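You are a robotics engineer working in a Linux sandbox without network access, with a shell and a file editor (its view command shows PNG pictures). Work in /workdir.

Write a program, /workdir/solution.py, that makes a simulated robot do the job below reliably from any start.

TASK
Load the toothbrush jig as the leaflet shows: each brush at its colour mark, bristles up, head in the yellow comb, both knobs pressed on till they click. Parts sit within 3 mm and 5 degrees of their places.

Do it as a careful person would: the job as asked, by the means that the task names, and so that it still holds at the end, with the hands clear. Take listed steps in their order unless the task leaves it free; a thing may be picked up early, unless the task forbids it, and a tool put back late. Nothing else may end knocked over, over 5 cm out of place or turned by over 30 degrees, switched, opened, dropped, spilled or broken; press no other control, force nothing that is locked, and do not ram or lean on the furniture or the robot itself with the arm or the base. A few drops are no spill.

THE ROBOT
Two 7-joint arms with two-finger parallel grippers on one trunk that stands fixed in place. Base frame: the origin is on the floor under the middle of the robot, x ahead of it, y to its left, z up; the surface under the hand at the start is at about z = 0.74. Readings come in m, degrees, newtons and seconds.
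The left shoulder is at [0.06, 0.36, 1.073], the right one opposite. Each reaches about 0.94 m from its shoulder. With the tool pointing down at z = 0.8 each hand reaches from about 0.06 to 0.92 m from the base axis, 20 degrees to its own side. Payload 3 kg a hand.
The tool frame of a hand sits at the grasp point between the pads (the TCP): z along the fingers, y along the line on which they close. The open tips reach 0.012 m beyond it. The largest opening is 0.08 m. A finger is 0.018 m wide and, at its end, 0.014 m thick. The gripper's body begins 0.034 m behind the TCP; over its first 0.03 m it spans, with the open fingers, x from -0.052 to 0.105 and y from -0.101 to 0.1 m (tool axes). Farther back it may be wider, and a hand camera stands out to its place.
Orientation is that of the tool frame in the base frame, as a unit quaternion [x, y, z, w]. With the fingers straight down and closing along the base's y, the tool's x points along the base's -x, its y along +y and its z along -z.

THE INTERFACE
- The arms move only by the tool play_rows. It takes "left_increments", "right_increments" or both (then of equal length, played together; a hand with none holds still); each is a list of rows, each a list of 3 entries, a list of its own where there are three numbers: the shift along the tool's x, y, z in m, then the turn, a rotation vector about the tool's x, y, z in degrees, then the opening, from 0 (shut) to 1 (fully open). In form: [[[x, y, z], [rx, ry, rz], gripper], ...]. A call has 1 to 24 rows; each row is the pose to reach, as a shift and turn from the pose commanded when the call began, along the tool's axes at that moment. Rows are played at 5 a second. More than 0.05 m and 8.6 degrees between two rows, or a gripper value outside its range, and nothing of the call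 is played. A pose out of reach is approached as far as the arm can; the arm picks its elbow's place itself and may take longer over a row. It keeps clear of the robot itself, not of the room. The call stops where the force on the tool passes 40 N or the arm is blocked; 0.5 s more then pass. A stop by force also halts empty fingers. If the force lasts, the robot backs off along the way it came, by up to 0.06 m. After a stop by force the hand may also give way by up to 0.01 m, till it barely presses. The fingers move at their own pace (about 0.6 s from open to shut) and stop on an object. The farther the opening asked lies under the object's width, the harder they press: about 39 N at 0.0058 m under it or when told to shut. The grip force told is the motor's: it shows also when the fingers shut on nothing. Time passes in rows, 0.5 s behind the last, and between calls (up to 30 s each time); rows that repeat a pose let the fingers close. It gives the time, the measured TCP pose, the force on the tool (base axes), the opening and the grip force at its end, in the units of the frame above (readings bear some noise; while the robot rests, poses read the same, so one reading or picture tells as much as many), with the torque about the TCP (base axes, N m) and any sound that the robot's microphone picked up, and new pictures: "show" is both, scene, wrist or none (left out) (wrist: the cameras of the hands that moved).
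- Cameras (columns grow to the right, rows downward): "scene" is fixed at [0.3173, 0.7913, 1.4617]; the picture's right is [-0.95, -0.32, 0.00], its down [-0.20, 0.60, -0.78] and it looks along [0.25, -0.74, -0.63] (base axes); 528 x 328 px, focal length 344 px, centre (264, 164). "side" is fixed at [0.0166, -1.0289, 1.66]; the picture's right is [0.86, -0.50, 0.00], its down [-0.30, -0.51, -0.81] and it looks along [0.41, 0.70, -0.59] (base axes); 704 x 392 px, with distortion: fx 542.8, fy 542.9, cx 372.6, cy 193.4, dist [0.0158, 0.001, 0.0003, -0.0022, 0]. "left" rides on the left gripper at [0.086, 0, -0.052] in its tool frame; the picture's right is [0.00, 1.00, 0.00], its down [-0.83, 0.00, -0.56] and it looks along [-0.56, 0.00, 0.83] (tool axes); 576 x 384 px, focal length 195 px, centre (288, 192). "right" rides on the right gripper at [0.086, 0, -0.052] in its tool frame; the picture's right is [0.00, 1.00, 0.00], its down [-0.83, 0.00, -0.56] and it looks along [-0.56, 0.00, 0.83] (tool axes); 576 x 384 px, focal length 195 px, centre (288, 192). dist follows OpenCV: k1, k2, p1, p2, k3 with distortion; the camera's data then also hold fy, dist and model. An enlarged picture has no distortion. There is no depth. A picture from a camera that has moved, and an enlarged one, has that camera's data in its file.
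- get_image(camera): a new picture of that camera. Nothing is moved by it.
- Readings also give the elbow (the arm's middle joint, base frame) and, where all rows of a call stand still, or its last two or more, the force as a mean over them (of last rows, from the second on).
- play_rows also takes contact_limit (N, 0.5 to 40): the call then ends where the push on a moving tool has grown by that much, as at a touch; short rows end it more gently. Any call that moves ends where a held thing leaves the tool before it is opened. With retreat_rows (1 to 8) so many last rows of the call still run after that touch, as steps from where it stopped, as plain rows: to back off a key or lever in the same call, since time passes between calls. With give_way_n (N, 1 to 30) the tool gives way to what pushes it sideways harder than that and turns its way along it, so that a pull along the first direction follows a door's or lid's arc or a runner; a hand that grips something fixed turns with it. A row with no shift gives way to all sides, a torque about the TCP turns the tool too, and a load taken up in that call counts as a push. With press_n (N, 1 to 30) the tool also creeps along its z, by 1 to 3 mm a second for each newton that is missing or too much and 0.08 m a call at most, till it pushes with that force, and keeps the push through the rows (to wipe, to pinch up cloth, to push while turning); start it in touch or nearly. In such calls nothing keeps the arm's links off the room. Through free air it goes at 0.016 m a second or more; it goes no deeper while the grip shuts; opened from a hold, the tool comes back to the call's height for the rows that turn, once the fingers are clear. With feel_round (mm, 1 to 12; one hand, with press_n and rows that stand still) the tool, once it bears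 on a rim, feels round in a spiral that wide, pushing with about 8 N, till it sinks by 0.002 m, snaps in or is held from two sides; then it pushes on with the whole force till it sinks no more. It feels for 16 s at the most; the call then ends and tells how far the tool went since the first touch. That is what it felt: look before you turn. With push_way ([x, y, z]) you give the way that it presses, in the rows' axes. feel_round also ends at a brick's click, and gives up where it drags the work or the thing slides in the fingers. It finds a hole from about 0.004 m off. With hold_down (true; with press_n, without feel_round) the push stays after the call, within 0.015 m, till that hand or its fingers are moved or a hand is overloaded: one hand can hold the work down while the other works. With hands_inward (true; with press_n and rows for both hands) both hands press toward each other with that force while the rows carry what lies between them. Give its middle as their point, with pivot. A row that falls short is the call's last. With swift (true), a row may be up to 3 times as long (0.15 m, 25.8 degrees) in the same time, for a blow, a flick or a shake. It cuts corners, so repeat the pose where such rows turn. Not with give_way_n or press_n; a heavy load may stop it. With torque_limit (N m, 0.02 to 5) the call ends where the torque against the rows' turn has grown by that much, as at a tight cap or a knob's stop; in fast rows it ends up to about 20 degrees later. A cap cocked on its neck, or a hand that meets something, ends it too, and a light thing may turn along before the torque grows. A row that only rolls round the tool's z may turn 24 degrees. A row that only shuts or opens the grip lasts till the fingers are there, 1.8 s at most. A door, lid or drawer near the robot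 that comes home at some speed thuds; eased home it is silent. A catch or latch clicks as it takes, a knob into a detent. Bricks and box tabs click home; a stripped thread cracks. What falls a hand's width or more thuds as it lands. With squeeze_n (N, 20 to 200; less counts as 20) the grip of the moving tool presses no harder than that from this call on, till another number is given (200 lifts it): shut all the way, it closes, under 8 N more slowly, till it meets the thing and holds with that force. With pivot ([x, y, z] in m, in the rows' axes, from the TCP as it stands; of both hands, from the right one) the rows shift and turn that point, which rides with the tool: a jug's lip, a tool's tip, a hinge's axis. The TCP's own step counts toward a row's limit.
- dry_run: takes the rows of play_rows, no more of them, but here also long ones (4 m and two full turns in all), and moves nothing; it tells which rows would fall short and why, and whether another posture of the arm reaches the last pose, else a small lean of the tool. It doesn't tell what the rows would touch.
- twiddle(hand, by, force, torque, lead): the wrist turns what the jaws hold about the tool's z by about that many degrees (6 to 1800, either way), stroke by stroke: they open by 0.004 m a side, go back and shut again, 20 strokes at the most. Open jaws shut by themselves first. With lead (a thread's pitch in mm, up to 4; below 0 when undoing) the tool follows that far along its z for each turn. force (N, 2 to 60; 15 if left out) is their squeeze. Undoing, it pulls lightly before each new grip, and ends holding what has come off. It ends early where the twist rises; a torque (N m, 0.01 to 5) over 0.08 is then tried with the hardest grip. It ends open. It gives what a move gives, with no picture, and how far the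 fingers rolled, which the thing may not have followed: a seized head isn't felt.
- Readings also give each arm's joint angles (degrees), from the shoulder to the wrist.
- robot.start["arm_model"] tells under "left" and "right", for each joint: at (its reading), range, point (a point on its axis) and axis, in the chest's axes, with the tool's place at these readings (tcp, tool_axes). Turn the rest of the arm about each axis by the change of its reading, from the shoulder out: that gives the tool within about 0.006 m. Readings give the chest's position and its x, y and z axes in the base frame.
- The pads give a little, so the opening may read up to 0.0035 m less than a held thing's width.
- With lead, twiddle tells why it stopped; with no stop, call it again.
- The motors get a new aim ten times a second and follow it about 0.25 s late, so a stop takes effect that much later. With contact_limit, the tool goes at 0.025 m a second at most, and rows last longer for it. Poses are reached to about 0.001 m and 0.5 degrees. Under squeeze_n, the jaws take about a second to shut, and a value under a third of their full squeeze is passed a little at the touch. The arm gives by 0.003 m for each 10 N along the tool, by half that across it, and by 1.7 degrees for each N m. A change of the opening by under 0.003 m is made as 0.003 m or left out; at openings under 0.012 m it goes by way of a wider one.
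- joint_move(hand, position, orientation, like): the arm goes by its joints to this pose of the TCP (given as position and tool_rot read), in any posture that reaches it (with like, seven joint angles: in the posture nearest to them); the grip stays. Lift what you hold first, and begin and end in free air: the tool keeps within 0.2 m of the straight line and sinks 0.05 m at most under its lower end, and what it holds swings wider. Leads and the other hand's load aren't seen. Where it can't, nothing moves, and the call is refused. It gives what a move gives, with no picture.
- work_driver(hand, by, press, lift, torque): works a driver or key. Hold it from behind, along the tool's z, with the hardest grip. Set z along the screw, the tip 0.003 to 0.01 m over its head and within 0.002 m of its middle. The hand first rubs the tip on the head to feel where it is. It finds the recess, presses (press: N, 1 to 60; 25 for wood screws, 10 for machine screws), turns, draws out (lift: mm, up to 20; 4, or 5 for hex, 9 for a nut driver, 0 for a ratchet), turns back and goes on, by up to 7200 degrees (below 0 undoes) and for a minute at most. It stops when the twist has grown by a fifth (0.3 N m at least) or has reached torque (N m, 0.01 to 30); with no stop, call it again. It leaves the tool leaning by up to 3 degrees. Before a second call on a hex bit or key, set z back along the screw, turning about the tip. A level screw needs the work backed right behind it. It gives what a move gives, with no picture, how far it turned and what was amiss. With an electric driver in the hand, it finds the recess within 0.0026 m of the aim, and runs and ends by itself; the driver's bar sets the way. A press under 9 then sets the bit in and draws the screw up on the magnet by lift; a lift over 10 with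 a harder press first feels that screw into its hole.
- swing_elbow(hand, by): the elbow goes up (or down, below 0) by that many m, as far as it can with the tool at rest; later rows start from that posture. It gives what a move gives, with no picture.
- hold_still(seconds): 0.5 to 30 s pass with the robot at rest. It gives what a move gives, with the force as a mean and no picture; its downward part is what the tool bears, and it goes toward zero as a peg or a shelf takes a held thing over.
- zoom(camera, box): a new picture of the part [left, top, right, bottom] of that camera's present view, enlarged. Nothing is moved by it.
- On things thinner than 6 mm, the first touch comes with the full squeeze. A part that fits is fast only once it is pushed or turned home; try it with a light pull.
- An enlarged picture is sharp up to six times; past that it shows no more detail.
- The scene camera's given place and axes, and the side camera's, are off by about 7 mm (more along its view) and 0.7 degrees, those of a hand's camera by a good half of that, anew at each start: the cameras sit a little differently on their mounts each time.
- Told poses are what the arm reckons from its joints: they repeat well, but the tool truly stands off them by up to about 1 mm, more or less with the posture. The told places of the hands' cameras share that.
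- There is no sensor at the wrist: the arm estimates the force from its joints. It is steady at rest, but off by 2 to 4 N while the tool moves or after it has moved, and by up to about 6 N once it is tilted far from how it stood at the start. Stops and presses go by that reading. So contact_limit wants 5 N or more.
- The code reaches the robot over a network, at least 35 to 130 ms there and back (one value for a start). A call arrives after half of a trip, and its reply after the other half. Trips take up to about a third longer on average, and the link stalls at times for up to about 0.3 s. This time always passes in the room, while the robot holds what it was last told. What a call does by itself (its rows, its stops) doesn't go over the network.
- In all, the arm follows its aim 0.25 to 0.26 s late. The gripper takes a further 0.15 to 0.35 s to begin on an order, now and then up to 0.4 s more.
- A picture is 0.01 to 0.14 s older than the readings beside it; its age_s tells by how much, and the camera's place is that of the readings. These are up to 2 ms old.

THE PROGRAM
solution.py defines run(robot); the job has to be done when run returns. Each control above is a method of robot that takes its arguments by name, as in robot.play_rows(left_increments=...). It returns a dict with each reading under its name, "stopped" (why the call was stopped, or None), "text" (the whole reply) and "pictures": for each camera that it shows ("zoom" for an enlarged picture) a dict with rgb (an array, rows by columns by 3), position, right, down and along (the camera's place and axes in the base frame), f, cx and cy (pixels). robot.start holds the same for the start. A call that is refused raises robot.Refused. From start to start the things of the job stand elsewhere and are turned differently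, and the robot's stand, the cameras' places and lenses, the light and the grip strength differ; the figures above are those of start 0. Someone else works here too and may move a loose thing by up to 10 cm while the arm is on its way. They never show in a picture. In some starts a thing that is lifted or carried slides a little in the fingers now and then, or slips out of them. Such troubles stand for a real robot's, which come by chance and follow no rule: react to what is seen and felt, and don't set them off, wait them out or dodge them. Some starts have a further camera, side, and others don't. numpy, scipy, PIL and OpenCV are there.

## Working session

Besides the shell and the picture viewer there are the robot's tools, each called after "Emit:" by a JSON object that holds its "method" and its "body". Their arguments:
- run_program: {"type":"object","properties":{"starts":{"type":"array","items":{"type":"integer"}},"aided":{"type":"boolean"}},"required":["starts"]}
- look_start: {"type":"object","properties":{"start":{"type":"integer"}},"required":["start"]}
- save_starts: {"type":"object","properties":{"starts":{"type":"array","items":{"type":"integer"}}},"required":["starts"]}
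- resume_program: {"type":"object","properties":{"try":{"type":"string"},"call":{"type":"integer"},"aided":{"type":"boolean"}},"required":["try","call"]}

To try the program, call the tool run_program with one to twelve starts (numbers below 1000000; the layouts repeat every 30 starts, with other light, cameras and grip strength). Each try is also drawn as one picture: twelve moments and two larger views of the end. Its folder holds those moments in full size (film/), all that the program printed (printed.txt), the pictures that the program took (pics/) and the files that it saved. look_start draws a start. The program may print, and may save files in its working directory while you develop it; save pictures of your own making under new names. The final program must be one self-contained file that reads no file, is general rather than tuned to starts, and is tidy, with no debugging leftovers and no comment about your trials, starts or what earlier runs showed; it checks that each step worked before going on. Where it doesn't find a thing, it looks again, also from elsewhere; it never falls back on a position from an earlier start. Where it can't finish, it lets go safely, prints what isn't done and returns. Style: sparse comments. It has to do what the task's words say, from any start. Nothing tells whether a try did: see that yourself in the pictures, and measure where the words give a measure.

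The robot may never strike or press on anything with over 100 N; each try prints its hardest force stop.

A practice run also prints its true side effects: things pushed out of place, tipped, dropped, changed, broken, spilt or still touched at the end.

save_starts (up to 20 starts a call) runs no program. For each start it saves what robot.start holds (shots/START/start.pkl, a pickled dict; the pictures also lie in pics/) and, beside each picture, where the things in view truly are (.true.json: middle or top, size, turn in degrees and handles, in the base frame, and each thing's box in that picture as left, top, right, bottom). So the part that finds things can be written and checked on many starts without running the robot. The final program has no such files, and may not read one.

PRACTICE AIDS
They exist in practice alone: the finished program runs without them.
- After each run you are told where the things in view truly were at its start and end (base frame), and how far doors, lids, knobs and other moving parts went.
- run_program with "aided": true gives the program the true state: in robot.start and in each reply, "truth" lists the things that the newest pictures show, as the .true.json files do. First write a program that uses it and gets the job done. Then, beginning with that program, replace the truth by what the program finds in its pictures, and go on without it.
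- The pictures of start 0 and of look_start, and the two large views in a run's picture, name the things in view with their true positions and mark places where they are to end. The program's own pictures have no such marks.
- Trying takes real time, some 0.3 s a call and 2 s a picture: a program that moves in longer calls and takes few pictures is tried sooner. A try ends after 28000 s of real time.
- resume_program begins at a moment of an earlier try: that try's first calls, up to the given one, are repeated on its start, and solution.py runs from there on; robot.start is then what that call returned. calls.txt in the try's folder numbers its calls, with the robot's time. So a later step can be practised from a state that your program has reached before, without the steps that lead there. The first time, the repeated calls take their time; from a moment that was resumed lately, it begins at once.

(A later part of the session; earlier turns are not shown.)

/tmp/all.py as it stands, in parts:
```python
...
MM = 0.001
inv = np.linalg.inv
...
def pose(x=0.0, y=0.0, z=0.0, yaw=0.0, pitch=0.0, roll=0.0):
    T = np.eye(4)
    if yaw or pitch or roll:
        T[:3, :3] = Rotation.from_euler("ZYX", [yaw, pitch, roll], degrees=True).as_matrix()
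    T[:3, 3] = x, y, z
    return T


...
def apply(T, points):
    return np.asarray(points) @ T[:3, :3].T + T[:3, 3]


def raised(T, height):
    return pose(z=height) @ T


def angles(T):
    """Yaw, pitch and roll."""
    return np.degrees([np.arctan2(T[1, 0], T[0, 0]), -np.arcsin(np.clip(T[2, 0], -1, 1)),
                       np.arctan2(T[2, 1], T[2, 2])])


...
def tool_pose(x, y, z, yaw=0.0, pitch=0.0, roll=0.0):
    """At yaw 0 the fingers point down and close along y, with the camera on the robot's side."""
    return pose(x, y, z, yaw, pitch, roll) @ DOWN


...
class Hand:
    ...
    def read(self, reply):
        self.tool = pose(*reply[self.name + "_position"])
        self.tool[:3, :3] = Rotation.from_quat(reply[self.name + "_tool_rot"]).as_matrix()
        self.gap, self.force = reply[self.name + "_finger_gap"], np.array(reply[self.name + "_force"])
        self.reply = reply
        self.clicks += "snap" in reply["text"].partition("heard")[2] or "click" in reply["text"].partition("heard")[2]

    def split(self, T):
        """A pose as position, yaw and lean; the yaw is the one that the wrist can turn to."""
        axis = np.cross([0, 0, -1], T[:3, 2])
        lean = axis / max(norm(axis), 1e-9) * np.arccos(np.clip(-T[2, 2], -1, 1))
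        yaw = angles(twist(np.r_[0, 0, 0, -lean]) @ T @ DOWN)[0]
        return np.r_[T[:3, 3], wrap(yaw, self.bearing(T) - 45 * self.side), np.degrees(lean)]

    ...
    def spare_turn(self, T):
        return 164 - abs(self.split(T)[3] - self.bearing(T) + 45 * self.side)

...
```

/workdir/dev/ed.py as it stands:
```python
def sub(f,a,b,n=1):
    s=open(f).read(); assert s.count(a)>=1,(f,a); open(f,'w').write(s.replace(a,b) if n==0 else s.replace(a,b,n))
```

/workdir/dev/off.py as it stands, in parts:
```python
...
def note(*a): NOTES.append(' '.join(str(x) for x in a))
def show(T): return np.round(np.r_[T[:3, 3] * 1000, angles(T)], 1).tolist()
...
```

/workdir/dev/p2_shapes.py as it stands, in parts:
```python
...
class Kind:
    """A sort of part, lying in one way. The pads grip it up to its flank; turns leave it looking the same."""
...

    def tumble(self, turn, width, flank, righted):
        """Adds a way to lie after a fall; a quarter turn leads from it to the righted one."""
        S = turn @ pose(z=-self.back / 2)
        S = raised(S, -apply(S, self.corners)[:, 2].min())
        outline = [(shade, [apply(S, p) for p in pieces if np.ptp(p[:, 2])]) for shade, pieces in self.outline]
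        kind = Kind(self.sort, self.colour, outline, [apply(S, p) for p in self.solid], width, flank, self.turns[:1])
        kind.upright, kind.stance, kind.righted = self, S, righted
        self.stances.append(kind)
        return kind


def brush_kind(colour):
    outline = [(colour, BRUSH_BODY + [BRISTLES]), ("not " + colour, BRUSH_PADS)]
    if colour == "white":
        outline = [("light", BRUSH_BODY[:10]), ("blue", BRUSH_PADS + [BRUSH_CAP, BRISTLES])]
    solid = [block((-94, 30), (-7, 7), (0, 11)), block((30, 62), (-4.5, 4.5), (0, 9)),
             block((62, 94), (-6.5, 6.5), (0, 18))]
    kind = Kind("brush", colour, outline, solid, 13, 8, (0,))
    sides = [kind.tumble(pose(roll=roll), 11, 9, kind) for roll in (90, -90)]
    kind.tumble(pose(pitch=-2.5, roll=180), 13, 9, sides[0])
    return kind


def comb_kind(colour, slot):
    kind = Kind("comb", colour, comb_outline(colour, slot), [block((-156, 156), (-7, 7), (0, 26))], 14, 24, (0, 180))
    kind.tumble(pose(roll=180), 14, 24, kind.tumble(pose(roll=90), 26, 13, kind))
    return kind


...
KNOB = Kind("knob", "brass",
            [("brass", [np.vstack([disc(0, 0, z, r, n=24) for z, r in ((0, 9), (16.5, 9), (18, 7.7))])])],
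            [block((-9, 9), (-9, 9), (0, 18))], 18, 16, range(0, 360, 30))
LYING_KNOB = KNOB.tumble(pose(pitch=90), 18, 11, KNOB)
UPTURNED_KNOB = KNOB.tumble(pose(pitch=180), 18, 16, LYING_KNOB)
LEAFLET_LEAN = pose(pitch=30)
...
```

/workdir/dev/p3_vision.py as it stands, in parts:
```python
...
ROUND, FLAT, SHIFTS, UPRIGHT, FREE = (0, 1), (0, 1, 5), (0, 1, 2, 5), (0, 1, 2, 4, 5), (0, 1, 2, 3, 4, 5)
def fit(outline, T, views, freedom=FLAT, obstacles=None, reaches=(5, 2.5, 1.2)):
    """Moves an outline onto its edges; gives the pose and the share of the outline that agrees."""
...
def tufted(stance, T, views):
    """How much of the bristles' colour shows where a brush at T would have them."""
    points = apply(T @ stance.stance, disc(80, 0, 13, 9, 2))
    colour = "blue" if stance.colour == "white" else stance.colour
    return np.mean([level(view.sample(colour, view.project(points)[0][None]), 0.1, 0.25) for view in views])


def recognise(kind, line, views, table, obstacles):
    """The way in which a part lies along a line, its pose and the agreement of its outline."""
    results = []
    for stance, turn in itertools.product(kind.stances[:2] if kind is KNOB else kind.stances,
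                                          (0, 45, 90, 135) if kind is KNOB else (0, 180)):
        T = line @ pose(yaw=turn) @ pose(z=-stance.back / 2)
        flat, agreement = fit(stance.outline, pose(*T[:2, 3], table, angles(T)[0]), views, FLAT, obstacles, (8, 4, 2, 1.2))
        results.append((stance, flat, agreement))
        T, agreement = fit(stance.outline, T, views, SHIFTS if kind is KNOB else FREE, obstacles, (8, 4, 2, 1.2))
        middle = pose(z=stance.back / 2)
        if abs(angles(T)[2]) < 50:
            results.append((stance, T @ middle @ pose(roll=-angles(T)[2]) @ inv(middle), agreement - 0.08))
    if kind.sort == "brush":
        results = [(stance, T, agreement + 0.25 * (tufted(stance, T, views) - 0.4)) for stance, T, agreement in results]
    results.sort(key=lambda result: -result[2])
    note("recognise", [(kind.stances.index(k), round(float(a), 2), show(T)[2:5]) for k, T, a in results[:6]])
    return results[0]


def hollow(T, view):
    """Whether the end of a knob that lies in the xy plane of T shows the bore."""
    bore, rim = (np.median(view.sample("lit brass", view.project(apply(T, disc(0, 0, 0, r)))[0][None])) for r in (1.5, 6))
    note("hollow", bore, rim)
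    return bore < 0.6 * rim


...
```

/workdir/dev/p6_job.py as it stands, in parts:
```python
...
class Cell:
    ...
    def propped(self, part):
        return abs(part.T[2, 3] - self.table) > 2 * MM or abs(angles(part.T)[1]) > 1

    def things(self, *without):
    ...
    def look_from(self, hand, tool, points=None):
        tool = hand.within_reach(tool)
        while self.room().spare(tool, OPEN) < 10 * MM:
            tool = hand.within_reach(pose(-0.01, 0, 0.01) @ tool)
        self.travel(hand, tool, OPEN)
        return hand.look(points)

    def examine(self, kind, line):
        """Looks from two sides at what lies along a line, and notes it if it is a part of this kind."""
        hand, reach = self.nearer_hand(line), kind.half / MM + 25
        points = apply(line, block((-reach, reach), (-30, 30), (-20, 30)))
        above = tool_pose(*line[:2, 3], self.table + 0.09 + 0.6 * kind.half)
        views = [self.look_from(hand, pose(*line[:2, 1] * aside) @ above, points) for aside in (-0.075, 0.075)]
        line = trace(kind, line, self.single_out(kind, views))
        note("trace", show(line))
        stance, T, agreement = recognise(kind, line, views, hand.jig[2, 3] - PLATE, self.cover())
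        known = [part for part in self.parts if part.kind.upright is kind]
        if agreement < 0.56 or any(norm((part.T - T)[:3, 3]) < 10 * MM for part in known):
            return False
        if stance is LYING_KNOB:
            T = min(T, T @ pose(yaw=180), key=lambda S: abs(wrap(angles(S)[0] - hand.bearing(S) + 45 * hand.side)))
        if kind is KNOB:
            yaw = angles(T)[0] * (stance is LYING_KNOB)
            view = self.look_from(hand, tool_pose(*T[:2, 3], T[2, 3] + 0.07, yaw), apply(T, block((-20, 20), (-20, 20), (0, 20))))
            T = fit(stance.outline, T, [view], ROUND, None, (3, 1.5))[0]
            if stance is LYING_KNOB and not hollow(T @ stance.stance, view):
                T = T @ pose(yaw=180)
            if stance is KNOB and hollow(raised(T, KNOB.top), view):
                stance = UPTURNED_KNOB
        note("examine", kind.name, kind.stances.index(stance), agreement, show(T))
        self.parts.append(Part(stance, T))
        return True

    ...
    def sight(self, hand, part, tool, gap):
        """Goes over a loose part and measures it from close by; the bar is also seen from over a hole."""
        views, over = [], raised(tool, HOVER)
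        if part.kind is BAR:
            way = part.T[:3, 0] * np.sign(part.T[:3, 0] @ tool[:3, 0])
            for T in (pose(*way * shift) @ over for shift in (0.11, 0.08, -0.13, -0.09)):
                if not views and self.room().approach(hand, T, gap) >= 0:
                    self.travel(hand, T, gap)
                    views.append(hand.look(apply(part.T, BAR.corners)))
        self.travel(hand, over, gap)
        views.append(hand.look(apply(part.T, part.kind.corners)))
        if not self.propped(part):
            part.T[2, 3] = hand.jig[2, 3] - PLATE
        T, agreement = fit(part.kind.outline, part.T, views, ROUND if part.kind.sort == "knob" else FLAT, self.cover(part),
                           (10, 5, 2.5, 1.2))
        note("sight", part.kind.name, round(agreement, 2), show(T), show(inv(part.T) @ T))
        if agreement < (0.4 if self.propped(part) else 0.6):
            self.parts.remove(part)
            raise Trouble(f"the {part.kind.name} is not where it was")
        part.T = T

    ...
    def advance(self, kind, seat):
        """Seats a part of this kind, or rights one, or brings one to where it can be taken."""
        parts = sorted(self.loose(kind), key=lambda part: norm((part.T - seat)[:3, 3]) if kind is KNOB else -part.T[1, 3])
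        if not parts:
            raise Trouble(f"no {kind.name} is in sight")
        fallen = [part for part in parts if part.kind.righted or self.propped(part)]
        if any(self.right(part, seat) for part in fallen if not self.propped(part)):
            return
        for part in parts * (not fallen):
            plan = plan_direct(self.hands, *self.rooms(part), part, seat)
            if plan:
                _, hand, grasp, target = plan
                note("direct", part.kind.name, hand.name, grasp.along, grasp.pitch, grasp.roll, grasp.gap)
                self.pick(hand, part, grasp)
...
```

View /workdir/pics/v.png

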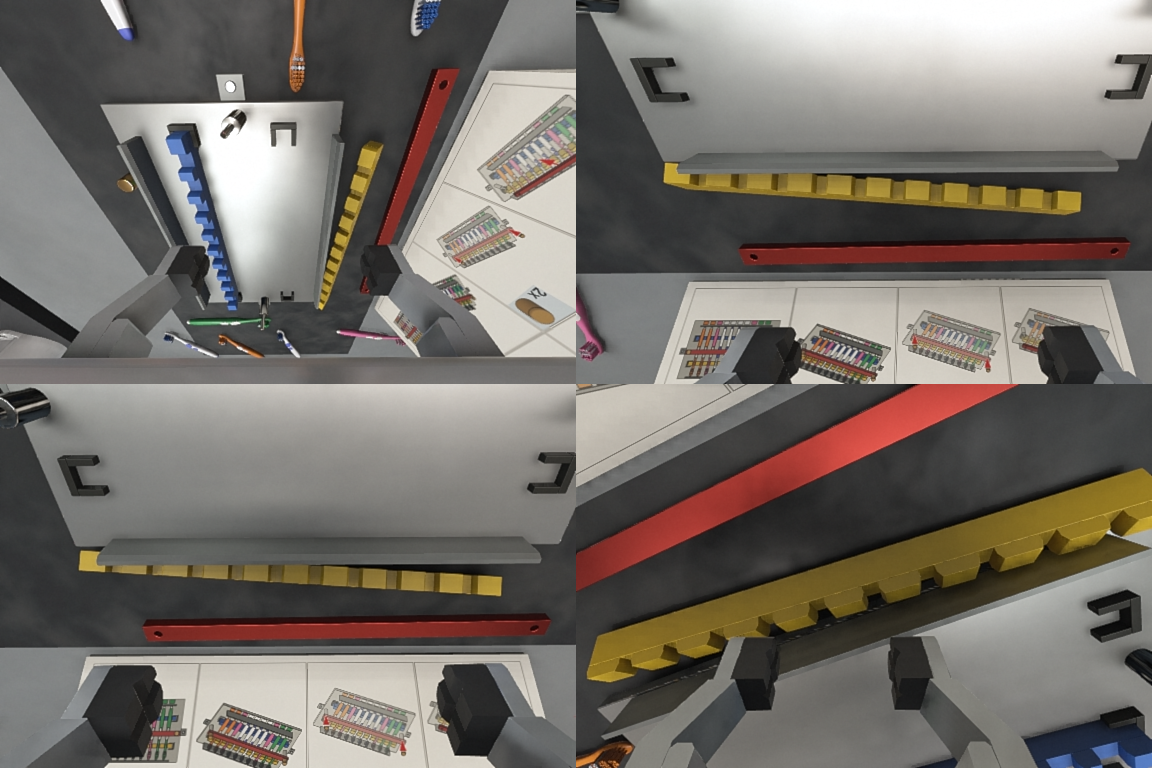

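```bash
cd /workdir/dev; python3 - <<'E'
from ed import sub
f='p2_shapes.py'
sub(f,'''    def tumble(self, turn, width, flank, righted):
        """Adds a way to lie after a fall; a quarter turn leads from it to the righted one."""
        S = turn @ pose(z=-self.back / 2)
        S = raised(S, -apply(S, self.corners)[:, 2].min())
        outline = [(shade, [apply(S, p) for p in pieces if np.ptp(p[:, 2])]) for shade, pieces in self.outline]
        kind = Kind(self.sort, self.colour, outline, [apply(S, p) for p in self.solid], width, flank, self.turns[:1])
        kind.upright, kind.stance, kind.righted = self, S, righted
        self.stances.append(kind)
        return kind
''','''    def turned(self, turn):
        S = turn @ pose(z=-self.back / 2)
        S = raised(S, -apply(S, self.corners)[:, 2].min())
        outline = [(shade, [apply(S, p) for p in pieces if np.ptp(p[:, 2])]) for shade, pieces in self.outline]
        solid = [apply(S, piece) for piece in self.solid]
        _, width, height = np.ptp(solid[0], axis=0) / MM
        kind = Kind(self.sort, self.colour, outline, solid, width, 0.5 * height + 3, (0,))
        kind.upright, kind.stance = self.upright, S @ self.stance
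        return kind

    def tumble(self, turn, righted):
        """Adds a way to lie after a fall; a quarter turn leads from it to the righted one."""
        self.stances.append(self.turned(turn))
        self.stances[-1].righted = righted
        return self.stances[-1]
''')
sub(f,'kind.tumble(pose(roll=roll), 11, 9, kind)','kind.tumble(pose(roll=roll), kind)')
sub(f,'roll=180), 13, 9, sides[0])','roll=180), sides[0])')
sub(f,'kind.tumble(pose(roll=180), 14, 24, kind.tumble(pose(roll=90), 26, 13, kind))','kind.tumble(pose(roll=180), kind.tumble(pose(roll=90), kind))')
sub(f,'pose(pitch=90), 18, 11, KNOB)','pose(pitch=90), KNOB)')
sub(f,'pose(pitch=180), 18, 16, LYING_KNOB)','pose(pitch=180), LYING_KNOB)')
f='p3_vision.py'
s=open(f).read()
a=s.index('def recognise('); b=s.index('def hollow(')
s=s[:a]+'''def recognise(kind, line, views, table, obstacles):
    """The way in which a part lies along a line, its pose, and how sure that is."""
    results, reaches = [], (8, 4, 2, 1.2)
    ways = [(KNOB, 0)] + [(LYING_KNOB, yaw) for yaw in (0, 45, 90, 135)]
    for stance, yaw in ways if kind is KNOB else itertools.product(kind.stances, (0, 180)):
        outline = stance.outline[:1] if kind.sort == "comb" else stance.outline
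        T = line @ pose(yaw=yaw) @ pose(z=-stance.back / 2)
        results.append((stance, *fit(outline, pose(*T[:2, 3], table, angles(T)[0]), views, FLAT, obstacles, reaches)))
        T, agreement = fit(outline, T, views, SHIFTS if kind is KNOB else FREE, obstacles, reaches)
        if apply(T, stance.corners)[:, 2].min() > table - 4 * MM:
            results.append((stance, T, agreement - 0.07))
    if kind.sort == "brush":
        results = [(stance, T, agreement + 0.25 * (tufted(stance, T, views) - 0.4)) for stance, T, agreement in results]
    results.sort(key=lambda result: -result[2])
    note("recognise", [(kind.stances.index(k), round(float(a), 2), np.round(show(T)[2:]).tolist()) for k, T, a in results[:5]])
    stance, T, agreement = results[0]
    leaning = stance.turned(pose(roll=angles(T)[2]))
    T = T @ stance.stance @ inv(leaning.stance)
    return leaning if abs(angles(results[0][1])[2]) > 10 else stance, T, agreement


'''+s[b:]
open(f,'w').write(s)
f='p6_job.py'
sub(f,'''        return abs(part.T[2, 3] - self.table) > 2 * MM or abs(angles(part.T)[1]) > 1
''','''        level_on_table = abs(part.T[2, 3] - self.table) < 2 * MM and abs(angles(part.T)[1]) < 1
        return not (level_on_table and part.kind in part.kind.upright.stances)

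    def fallen(self, part):
        return part.kind is not part.kind.upright or self.propped(part)
''')
sub(f,'if part.kind.righted or self.propped(part)]','if self.fallen(part)]')
sub(f,'(0.4 if self.propped(part) else 0.6)','(0.4 if self.fallen(part) else 0.6)')
sub(f,'''        """Looks from two sides at what lies along a line, and notes it if it is a part of this kind."""''','''        """Looks from all round at what lies along a line, and notes it if it is a part of this kind."""''')
sub(f,'''        above = tool_pose(*line[:2, 3], self.table + 0.09 + 0.6 * kind.half)
        views = [self.look_from(hand, pose(*line[:2, 1] * aside) @ above, points) for aside in (-0.075, 0.075)]
''','''        tools = [tool_pose(*line[:2, 3], self.table + 0.1 + 0.4 * kind.half, angles(line)[0] + yaw) for yaw in (0, 90, 180, 270)]
        tools = sorted((T for T in tools if hand.spare_turn(T) > 16), key=lambda T: hand.split(T)[3])
        views = [self.look_from(hand, T, points) for T in tools]
''')
sub(f,'note("examine", kind.name, kind.stances.index(stance),','note("examine", kind.name, show(stance.stance)[3:],')
E
./build.sh
```

```text
(no output)
```

Emit:
{"method": "run_program", "body": {"starts": [8]}}

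```text
start 8: the program ran to its end; ended at 1056 s after 560 calls; force stops 0; side effects: none; picture: runs/027_start8/film.png
truly, at the start (base frame, m): handle comb middle [0.428, 0.045, 0.753], turned 121.0 degrees; neck comb middle [0.815, 0.032, 0.753], turned 85.0 degrees; sample toothbrush middle [0.489, 0.376, 0.749], turned 64.0 degrees; sample toothbrush middle [0.6, -0.218, 0.749], turned 2.0 degrees; sample toothbrush middle [0.66, 0.407, 0.749], turned 97.0 degrees; sample toothbrush middle [0.484, -0.359, 0.749], turned 120.0 degrees; sample toothbrush middle [0.833, 0.371, 0.749], turned -86.0 degrees; sample toothbrush middle [0.736, -0.359, 0.749], turned 107.0 degrees; sample toothbrush middle [0.598, 0.369, 0.749], turned 98.0 degrees; sample toothbrush middle [0.938, -0.301, 0.749], turned -17.0 degrees; sample toothbrush middle [0.613, -0.376, 0.749], turned 121.0 degrees; sample toothbrush middle [0.747, 0.332, 0.749], turned -92.0 degrees; keeper bar middle [0.876, 0.076, 0.745], turned -89.0 degrees; push knob middle [0.552, 0.146, 0.749], turned -61.0 degrees; push knob middle [0.548, -0.069, 0.749], turned 83.0 degrees
truly, at the end (base frame, m): handle comb middle [0.635, 0.051, 0.763], turned 90.0 degrees; neck comb middle [0.732, 0.051, 0.763], turned 90.0 degrees; sample toothbrush middle [0.684, 0.182, 0.775], turned 0.0 degrees; sample toothbrush middle [0.683, 0.153, 0.775], turned 0.0 degrees; sample toothbrush middle [0.683, 0.124, 0.775], turned 0.0 degrees; sample toothbrush middle [0.684, 0.037, 0.775], turned 0.0 degrees; sample toothbrush middle [0.684, 0.095, 0.775], turned 0.0 degrees; sample toothbrush middle [0.683, 0.007, 0.775], turned 0.0 degrees; sample toothbrush middle [0.683, 0.066, 0.775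], turned 0.0 degrees; sample toothbrush middle [0.684, -0.021, 0.775], turned 0.0 degrees; sample toothbrush middle [0.683, -0.08, 0.775], turned 0.0 degrees; sample toothbrush middle [0.683, -0.051, 0.775], turned 0.0 degrees; keeper bar middle [0.689, 0.05, 0.784], turned -90.0 degrees; push knob middle [0.689, 0.216, 0.799], turned -64.0 degrees; push knob middle [0.689, -0.116, 0.799], turned 83.0 degrees
Looking again: the green brush slipped out of the fingers.
Looking again: the green brush slipped out of the fingers.
Looking again: the white brush slipped out of the fingers.
The jig is loaded.
real 745 cpu 127
```

```bash
cd /workdir; ls; ls dev; ls runs | tail -20; wc -l dev/p*.py solution.py
```

```text
__pycache__
dev
pics
runs
shots
solution.py
start0
stats.py
base0.py
bm.npy
bm.py
build.sh
cal0.npy
cal1.py
cal2.pkl
cal2.py
devlog.py
ed.py
errs.py
gb.py
geo.py
jy.pkl
mont.py
off.py
p1_geometry.py
p2_shapes.py
p3_vision.py
p4_hand.py
p5_plan.py
p6_job.py
sb.py
sm.sh
t1.py
t_a.py
t_b.py
t_drop.py
t_survey.py
t_turn.py
td.py
tj.py
tp.py
tq.py
tr.sh
v1
vf.py
vv.py
013_start2
014_start2
015_start2
016_start2
017_start0
018_start2
019_start3
020_start4
021_start4
022_start3
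023_start10
023_start5
023_start6
023_start7
023_start8
023_start9
024_start6
025_start10
026_start8
027_start8
   116 dev/p1_geometry.py
   130 dev/p2_shapes.py
   439 dev/p3_vision.py
   169 dev/p4_hand.py
   208 dev/p5_plan.py
   570 dev/p6_job.py
  1679 solution.py
  3311 total
```

```bash
cd /workdir/dev; cat p1_geometry.py p2_shapes.py
```

```text
"""Loads the toothbrush jig: two combs, ten brushes, the keeper bar and two knobs.

Everything is measured with the hand cameras. Lengths are in m, angles in degrees.
Poses are 4 x 4 matrices in the base frame. A part's own frame sits in the middle of
its underside, with x along its length (towards the head of a brush).
"""
import collections
import contextlib
import functools
import itertools

import cv2
import numpy as np
from scipy.optimize import least_squares
from scipy.spatial.transform import Rotation

MM = 0.001
inv = np.linalg.inv
norm = np.linalg.norm


class Trouble(Exception):
    """A step did not work; the parts have to be looked at again."""


class Lost(Exception):
    """The job cannot go on."""


# ---------------------------------------------------------------- geometry

def pose(x=0.0, y=0.0, z=0.0, yaw=0.0, pitch=0.0, roll=0.0):
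    T = np.eye(4)
    if yaw or pitch or roll:
        T[:3, :3] = Rotation.from_euler("ZYX", [yaw, pitch, roll], degrees=True).as_matrix()
    T[:3, 3] = x, y, z
    return T


def twist(v):
    """The pose for a shift and a rotation vector in radians."""
    T = np.eye(4)
    T[:3, :3] = cv2.Rodrigues(np.array(v[3:6], float))[0]
    T[:3, 3] = v[:3]
    return T


def apply(T, points):
    return np.asarray(points) @ T[:3, :3].T + T[:3, 3]


def raised(T, height):
    return pose(z=height) @ T


def angles(T):
    """Yaw, pitch and roll."""
    return np.degrees([np.arctan2(T[1, 0], T[0, 0]), -np.arcsin(np.clip(T[2, 0], -1, 1)),
                       np.arctan2(T[2, 1], T[2, 2])])


def wrap(angle, middle=0.0):
    return (angle - middle + 180) % 360 - 180 + middle


def block(x, y, z):
    """The corners of a box, from its ranges in mm."""
    return np.array(list(itertools.product(x, y, z)), float) * MM


def disc(x, y, z, rx, ry=None, n=16):
    a = np.arange(n) * 2 * np.pi / n
    return np.column_stack([x + rx * np.cos(a), y + (ry or rx) * np.sin(a), np.full(n, z)]) * MM


def spans(low, high, n):
    cuts = np.linspace(low, high, n + 1)
    return list(zip(cuts, cuts[1:]))


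class Boxes:
    """Oriented boxes that stand in the way of the hand or of the view."""

    def __init__(self, placed):
        items = [(T, piece.min(0), piece.max(0)) for T, pieces in placed for piece in pieces]
        self.middle = np.array([apply(T, (low + high) / 2) for T, low, high in items])
        self.axes = np.array([T[:3, :3].T for T, _, _ in items])
        self.half = np.array([(high - low) / 2 for _, low, high in items])

    def clearance(self, other, T, limit=20 * MM):
        """The least gap, up to the limit, to other boxes that are moved by T."""
        middle, axes = apply(T, other.middle), other.axes @ T[:3, :3].T
        extent = [np.einsum("nak,na->nk", np.abs(a), h) for a, h in ((self.axes, self.half), (axes, other.half))]
        offset = self.middle[:, None] - middle
        i, j = np.nonzero((np.abs(offset) - extent[0][:, None] - extent[1] < limit).all(-1))
        if not len(i):
            return limit
        a, b = self.axes[i], axes[j]
        ways = np.concatenate([a, b, np.cross(a[:, :, None], b[:, None]).reshape(-1, 9, 3) + 1e-9], 1)
        ways /= norm(ways, axis=2, keepdims=True)
        gaps = np.abs(ways @ offset[i, j, :, None])
        for own, half in ((a, self.half[i]), (b, other.half[j])):
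            gaps -= np.abs(ways @ own.transpose(0, 2, 1)) @ half[..., None]
        return min(limit, gaps.max(1).min())

    def hide(self, eye, points, margin=0.0):
        """Which points the boxes hide from the eye."""
        hidden = np.zeros(len(points), bool)
        for middle, axes, half in zip(self.middle, self.axes, self.half + margin):
            start, ray = axes @ (eye - middle), (points - eye) @ axes.T + 1e-12
            a, b = (-half - start) / ray, (half - start) / ray
            near, far = np.minimum(a, b).max(1), np.maximum(a, b).min(1)
            hidden |= (near < far) & (near > 0) & (far < 1)
        return hidden


# ---------------------------------------------------------------- shapes
# An outline is a list of (shade, convex pieces); the shade is what sets it off in a picture.

PLATE = 10 * MM
SLOTS = [29 * (4.5 - i) for i in range(10)]
MARK_X, POST_X, POST_Y = -110.5, 5.5, 166
COMB_X = {"yellow": 48.5, "blue": -48.5}
COMB_FLOOR, SOCKET_TOP, SHOULDER, PIN_TOP = 16, 7.6, 29, 52.5


def socket(x, side):
    return [block((x - 12.4, x + 12.4), (156.7 * side, 161.8 * side), (0, SOCKET_TOP))] + [
        block((x + 7.6 * s, x + 12.4 * s), (140.2 * side, 156.7 * side), (0, SOCKET_TOP)) for s in (1, -1)]


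def mark(y, inset=0):
    return block((MARK_X - 6.9 + inset, MARK_X + 6.9 - inset), (y - 10.4 + inset, y + 10.4 - inset), (0,))


SOCKETS = [piece for x in COMB_X.values() for side in (1, -1) for piece in socket(x, side)]
WALLS = [block(x, (-146, 146), (0, 25)) for x in ((-102.5, -96.5), (97, 103))]
POSTS = [block((POST_X - r, POST_X + r), (y - r, y + r), (0, top))
         for y in (POST_Y, -POST_Y) for r, top in ((8, SHOULDER), (3, PIN_TOP))]
BASE = [block((-120, 105), (-179, 179), (-10, 0)), block((-12, 12), (-200, 200), (-10, -4))]
JIG_SOLID = BASE + WALLS + POSTS + SOCKETS
PLATE_RIM = [block(x, y, (0,)) for x in spans(-120, 105, 4) for y in spans(-179, 179, 6)]


def comb_outline(colour, slot):
    sides = [-156] + [y + s * slot / 2 for y in SLOTS[::-1] for s in (-1, 1)] + [156]
    teeth = list(zip(sides[::2], sides[1::2]))
    tops = [block((a + 1.6, b - 1.6), (-7, 7), (26,)) for a, b in teeth]
    body = [block(x, (-7, 7), (0, COMB_FLOOR)) for x in spans(-156, 156, 12)]
    body += [np.vstack([block(x, (-7, 7), (COMB_FLOOR, 22)), top]) for x, top in zip(teeth, tops)]
    return [(colour, body), ("lit " + colour, tops)]


def brush_pieces():
    sections = [(-94.4, 2.5, 1.6, 8.3), (-91.5, 4.7, 1.4, 9.3), (-87.2, 5.1, 5.2, 9.6), (-82, 5.8, 0, 10.5),
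                (-70, 6.7, -0.5, 11.6), (-50, 7.2, -0.4, 11.8), (-25, 6.8, -0.4, 12), (-5, 6, -0.4, 11.4),
                (12, 6.5, -0.4, 11.5), (27, 4.7, 1.1, 10.3), (42, 3.6, 2, 7.7), (55, 3.1, 1.8, 6.6), (64, 4.7, 1, 7.5),
                (76, 6.8, 0.6, 6.2), (87, 5.9, 1.4, 6.4), (92, 3.7, 2.4, 6), (94.1, 1.3, 2.9, 4.4)]
    a = np.radians(np.arange(15, 360, 30))
    rings = [np.column_stack([np.full(12, x), 1.035 * w * np.cos(a), (high + low + 1.035 * (high - low) * np.sin(a)) / 2])
             for x, w, low, high in sections]
    return [np.vstack(pair) * MM for pair in zip(rings, rings[1:])]


BRUSH_CAP, BRUSH_BODY = np.vstack(brush_pieces()[:2]), brush_pieces()[2:]
BRUSH_PADS = [disc(-8.2, 0, 11.2, 9.3, 3.9), disc(15.9, 0, 11.1, 10.8, 5.8)]
BRISTLES = np.vstack([disc(77.9, 0, z, 13.2, 5.3, 12) for z in (5, 17.8)])


class Kind:
    """A sort of part, lying in one way. The pads grip it up to its flank; turns leave it looking the same."""

    def __init__(self, sort, colour, outline, solid, width, flank, turns):
        self.sort, self.colour, self.name = sort, colour, f"{colour} {sort}"
        self.outline, self.solid, self.turns = outline, solid, turns
        self.width, self.flank = width * MM, flank * MM
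        self.boxes, self.corners = Boxes([(pose(), solid)]), np.vstack(solid)
        self.half, _, self.top = self.corners.max(0)
        self.back = solid[0][:, 2].max()
        self.upright, self.stance, self.stances, self.righted = self, pose(), [self], None

    def turned(self, turn):
        S = turn @ pose(z=-self.back / 2)
        S = raised(S, -apply(S, self.corners)[:, 2].min())
        outline = [(shade, [apply(S, p) for p in pieces if np.ptp(p[:, 2])]) for shade, pieces in self.outline]
        solid = [apply(S, piece) for piece in self.solid]
        _, width, height = np.ptp(solid[0], axis=0) / MM
        kind = Kind(self.sort, self.colour, outline, solid, width, 0.5 * height + 3, (0,))
        kind.upright, kind.stance = self.upright, S @ self.stance
        return kind

    def tumble(self, turn, righted):
        """Adds a way to lie after a fall; a quarter turn leads from it to the righted one."""
        self.stances.append(self.turned(turn))
        self.stances[-1].righted = righted
        return self.stances[-1]


def brush_kind(colour):
    outline = [(colour, BRUSH_BODY + [BRISTLES]), ("not " + colour, BRUSH_PADS)]
    if colour == "white":
        outline = [("light", BRUSH_BODY[:10]), ("blue", BRUSH_PADS + [BRUSH_CAP, BRISTLES])]
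    solid = [block((-94, 30), (-7, 7), (0, 11)), block((30, 62), (-4.5, 4.5), (0, 9)),
             block((62, 94), (-6.5, 6.5), (0, 18))]
    kind = Kind("brush", colour, outline, solid, 13, 8, (0,))
    sides = [kind.tumble(pose(roll=roll), kind) for roll in (90, -90)]
    kind.tumble(pose(pitch=-2.5, roll=180), sides[0])
    return kind


def comb_kind(colour, slot):
    kind = Kind("comb", colour, comb_outline(colour, slot), [block((-156, 156), (-7, 7), (0, 26))], 14, 24, (0, 180))
    kind.tumble(pose(roll=180), kind.tumble(pose(roll=90), kind))
    return kind


BRUSHES = {colour: brush_kind(colour) for colour in ("green", "pink", "orange", "white")}
COMBS = {"blue": comb_kind("blue", 15.9), "yellow": comb_kind("yellow", 8.7)}
BAR = Kind("bar", "red", [("red", [block(x, (-9, 9), (0, 10)) for x in spans(-178, 178, 12)]),
                          ("not lit red", [disc(x, 0, 10, 3.6) for x in (POST_Y, -POST_Y)])],
           [block((-178, 178), (-9, 9), (0, 10))], 18, 10, (0, 180))
KNOB = Kind("knob", "brass",
            [("brass", [np.vstack([disc(0, 0, z, r, n=24) for z, r in ((0, 9), (16.5, 9), (18, 7.7))])])],
            [block((-9, 9), (-9, 9), (0, 18))], 18, 16, range(0, 360, 30))
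LYING_KNOB = KNOB.tumble(pose(pitch=90), KNOB)
UPTURNED_KNOB = KNOB.tumble(pose(pitch=180), LYING_KNOB)
LEAFLET_LEAN = pose(pitch=30)
LEAFLET = [block((0, 30), (-212, 212), (-10, 310))]
LEAFLET_FACE = [apply(LEAFLET_LEAN, block((0,), y, z)) for y in spans(-210, 210, 6) for z in spans(0, 240, 4)]


def finger_pieces(gap):
    """Both fingers in the tool frame."""
    h = gap / MM / 2
    steps = (((-9, 9), 0, 14.5, (-5, 12)), ((-10, 10), 7, 20, (-13, -5)), ((-10.5, 10.5), 10, 26, (-34, -13)))
    return [block(x, (s * (h + a), s * (h + b)), z) for s in (1, -1) for x, a, b, z in steps]


PALM = [block((-24, 24), (-102, 102), (-60, -34))]
BODY = [(pose(), PALM + [block((-32, 32), (-103, 103), (-125, -60)), block((-53, -24), (-19, 19), (-82, -41)),
                         block((-90, 90), (-90, 90), (-230, -125))]),
        (pose(94 * MM, 0, -65 * MM, pitch=-34), [block((-15, 15), (-15, 15), (-15, 15))])]
HAND_BODY = Boxes(BODY)
WHOLE_HAND = Boxes(BODY + [(pose(), finger_pieces(0.03))])
```

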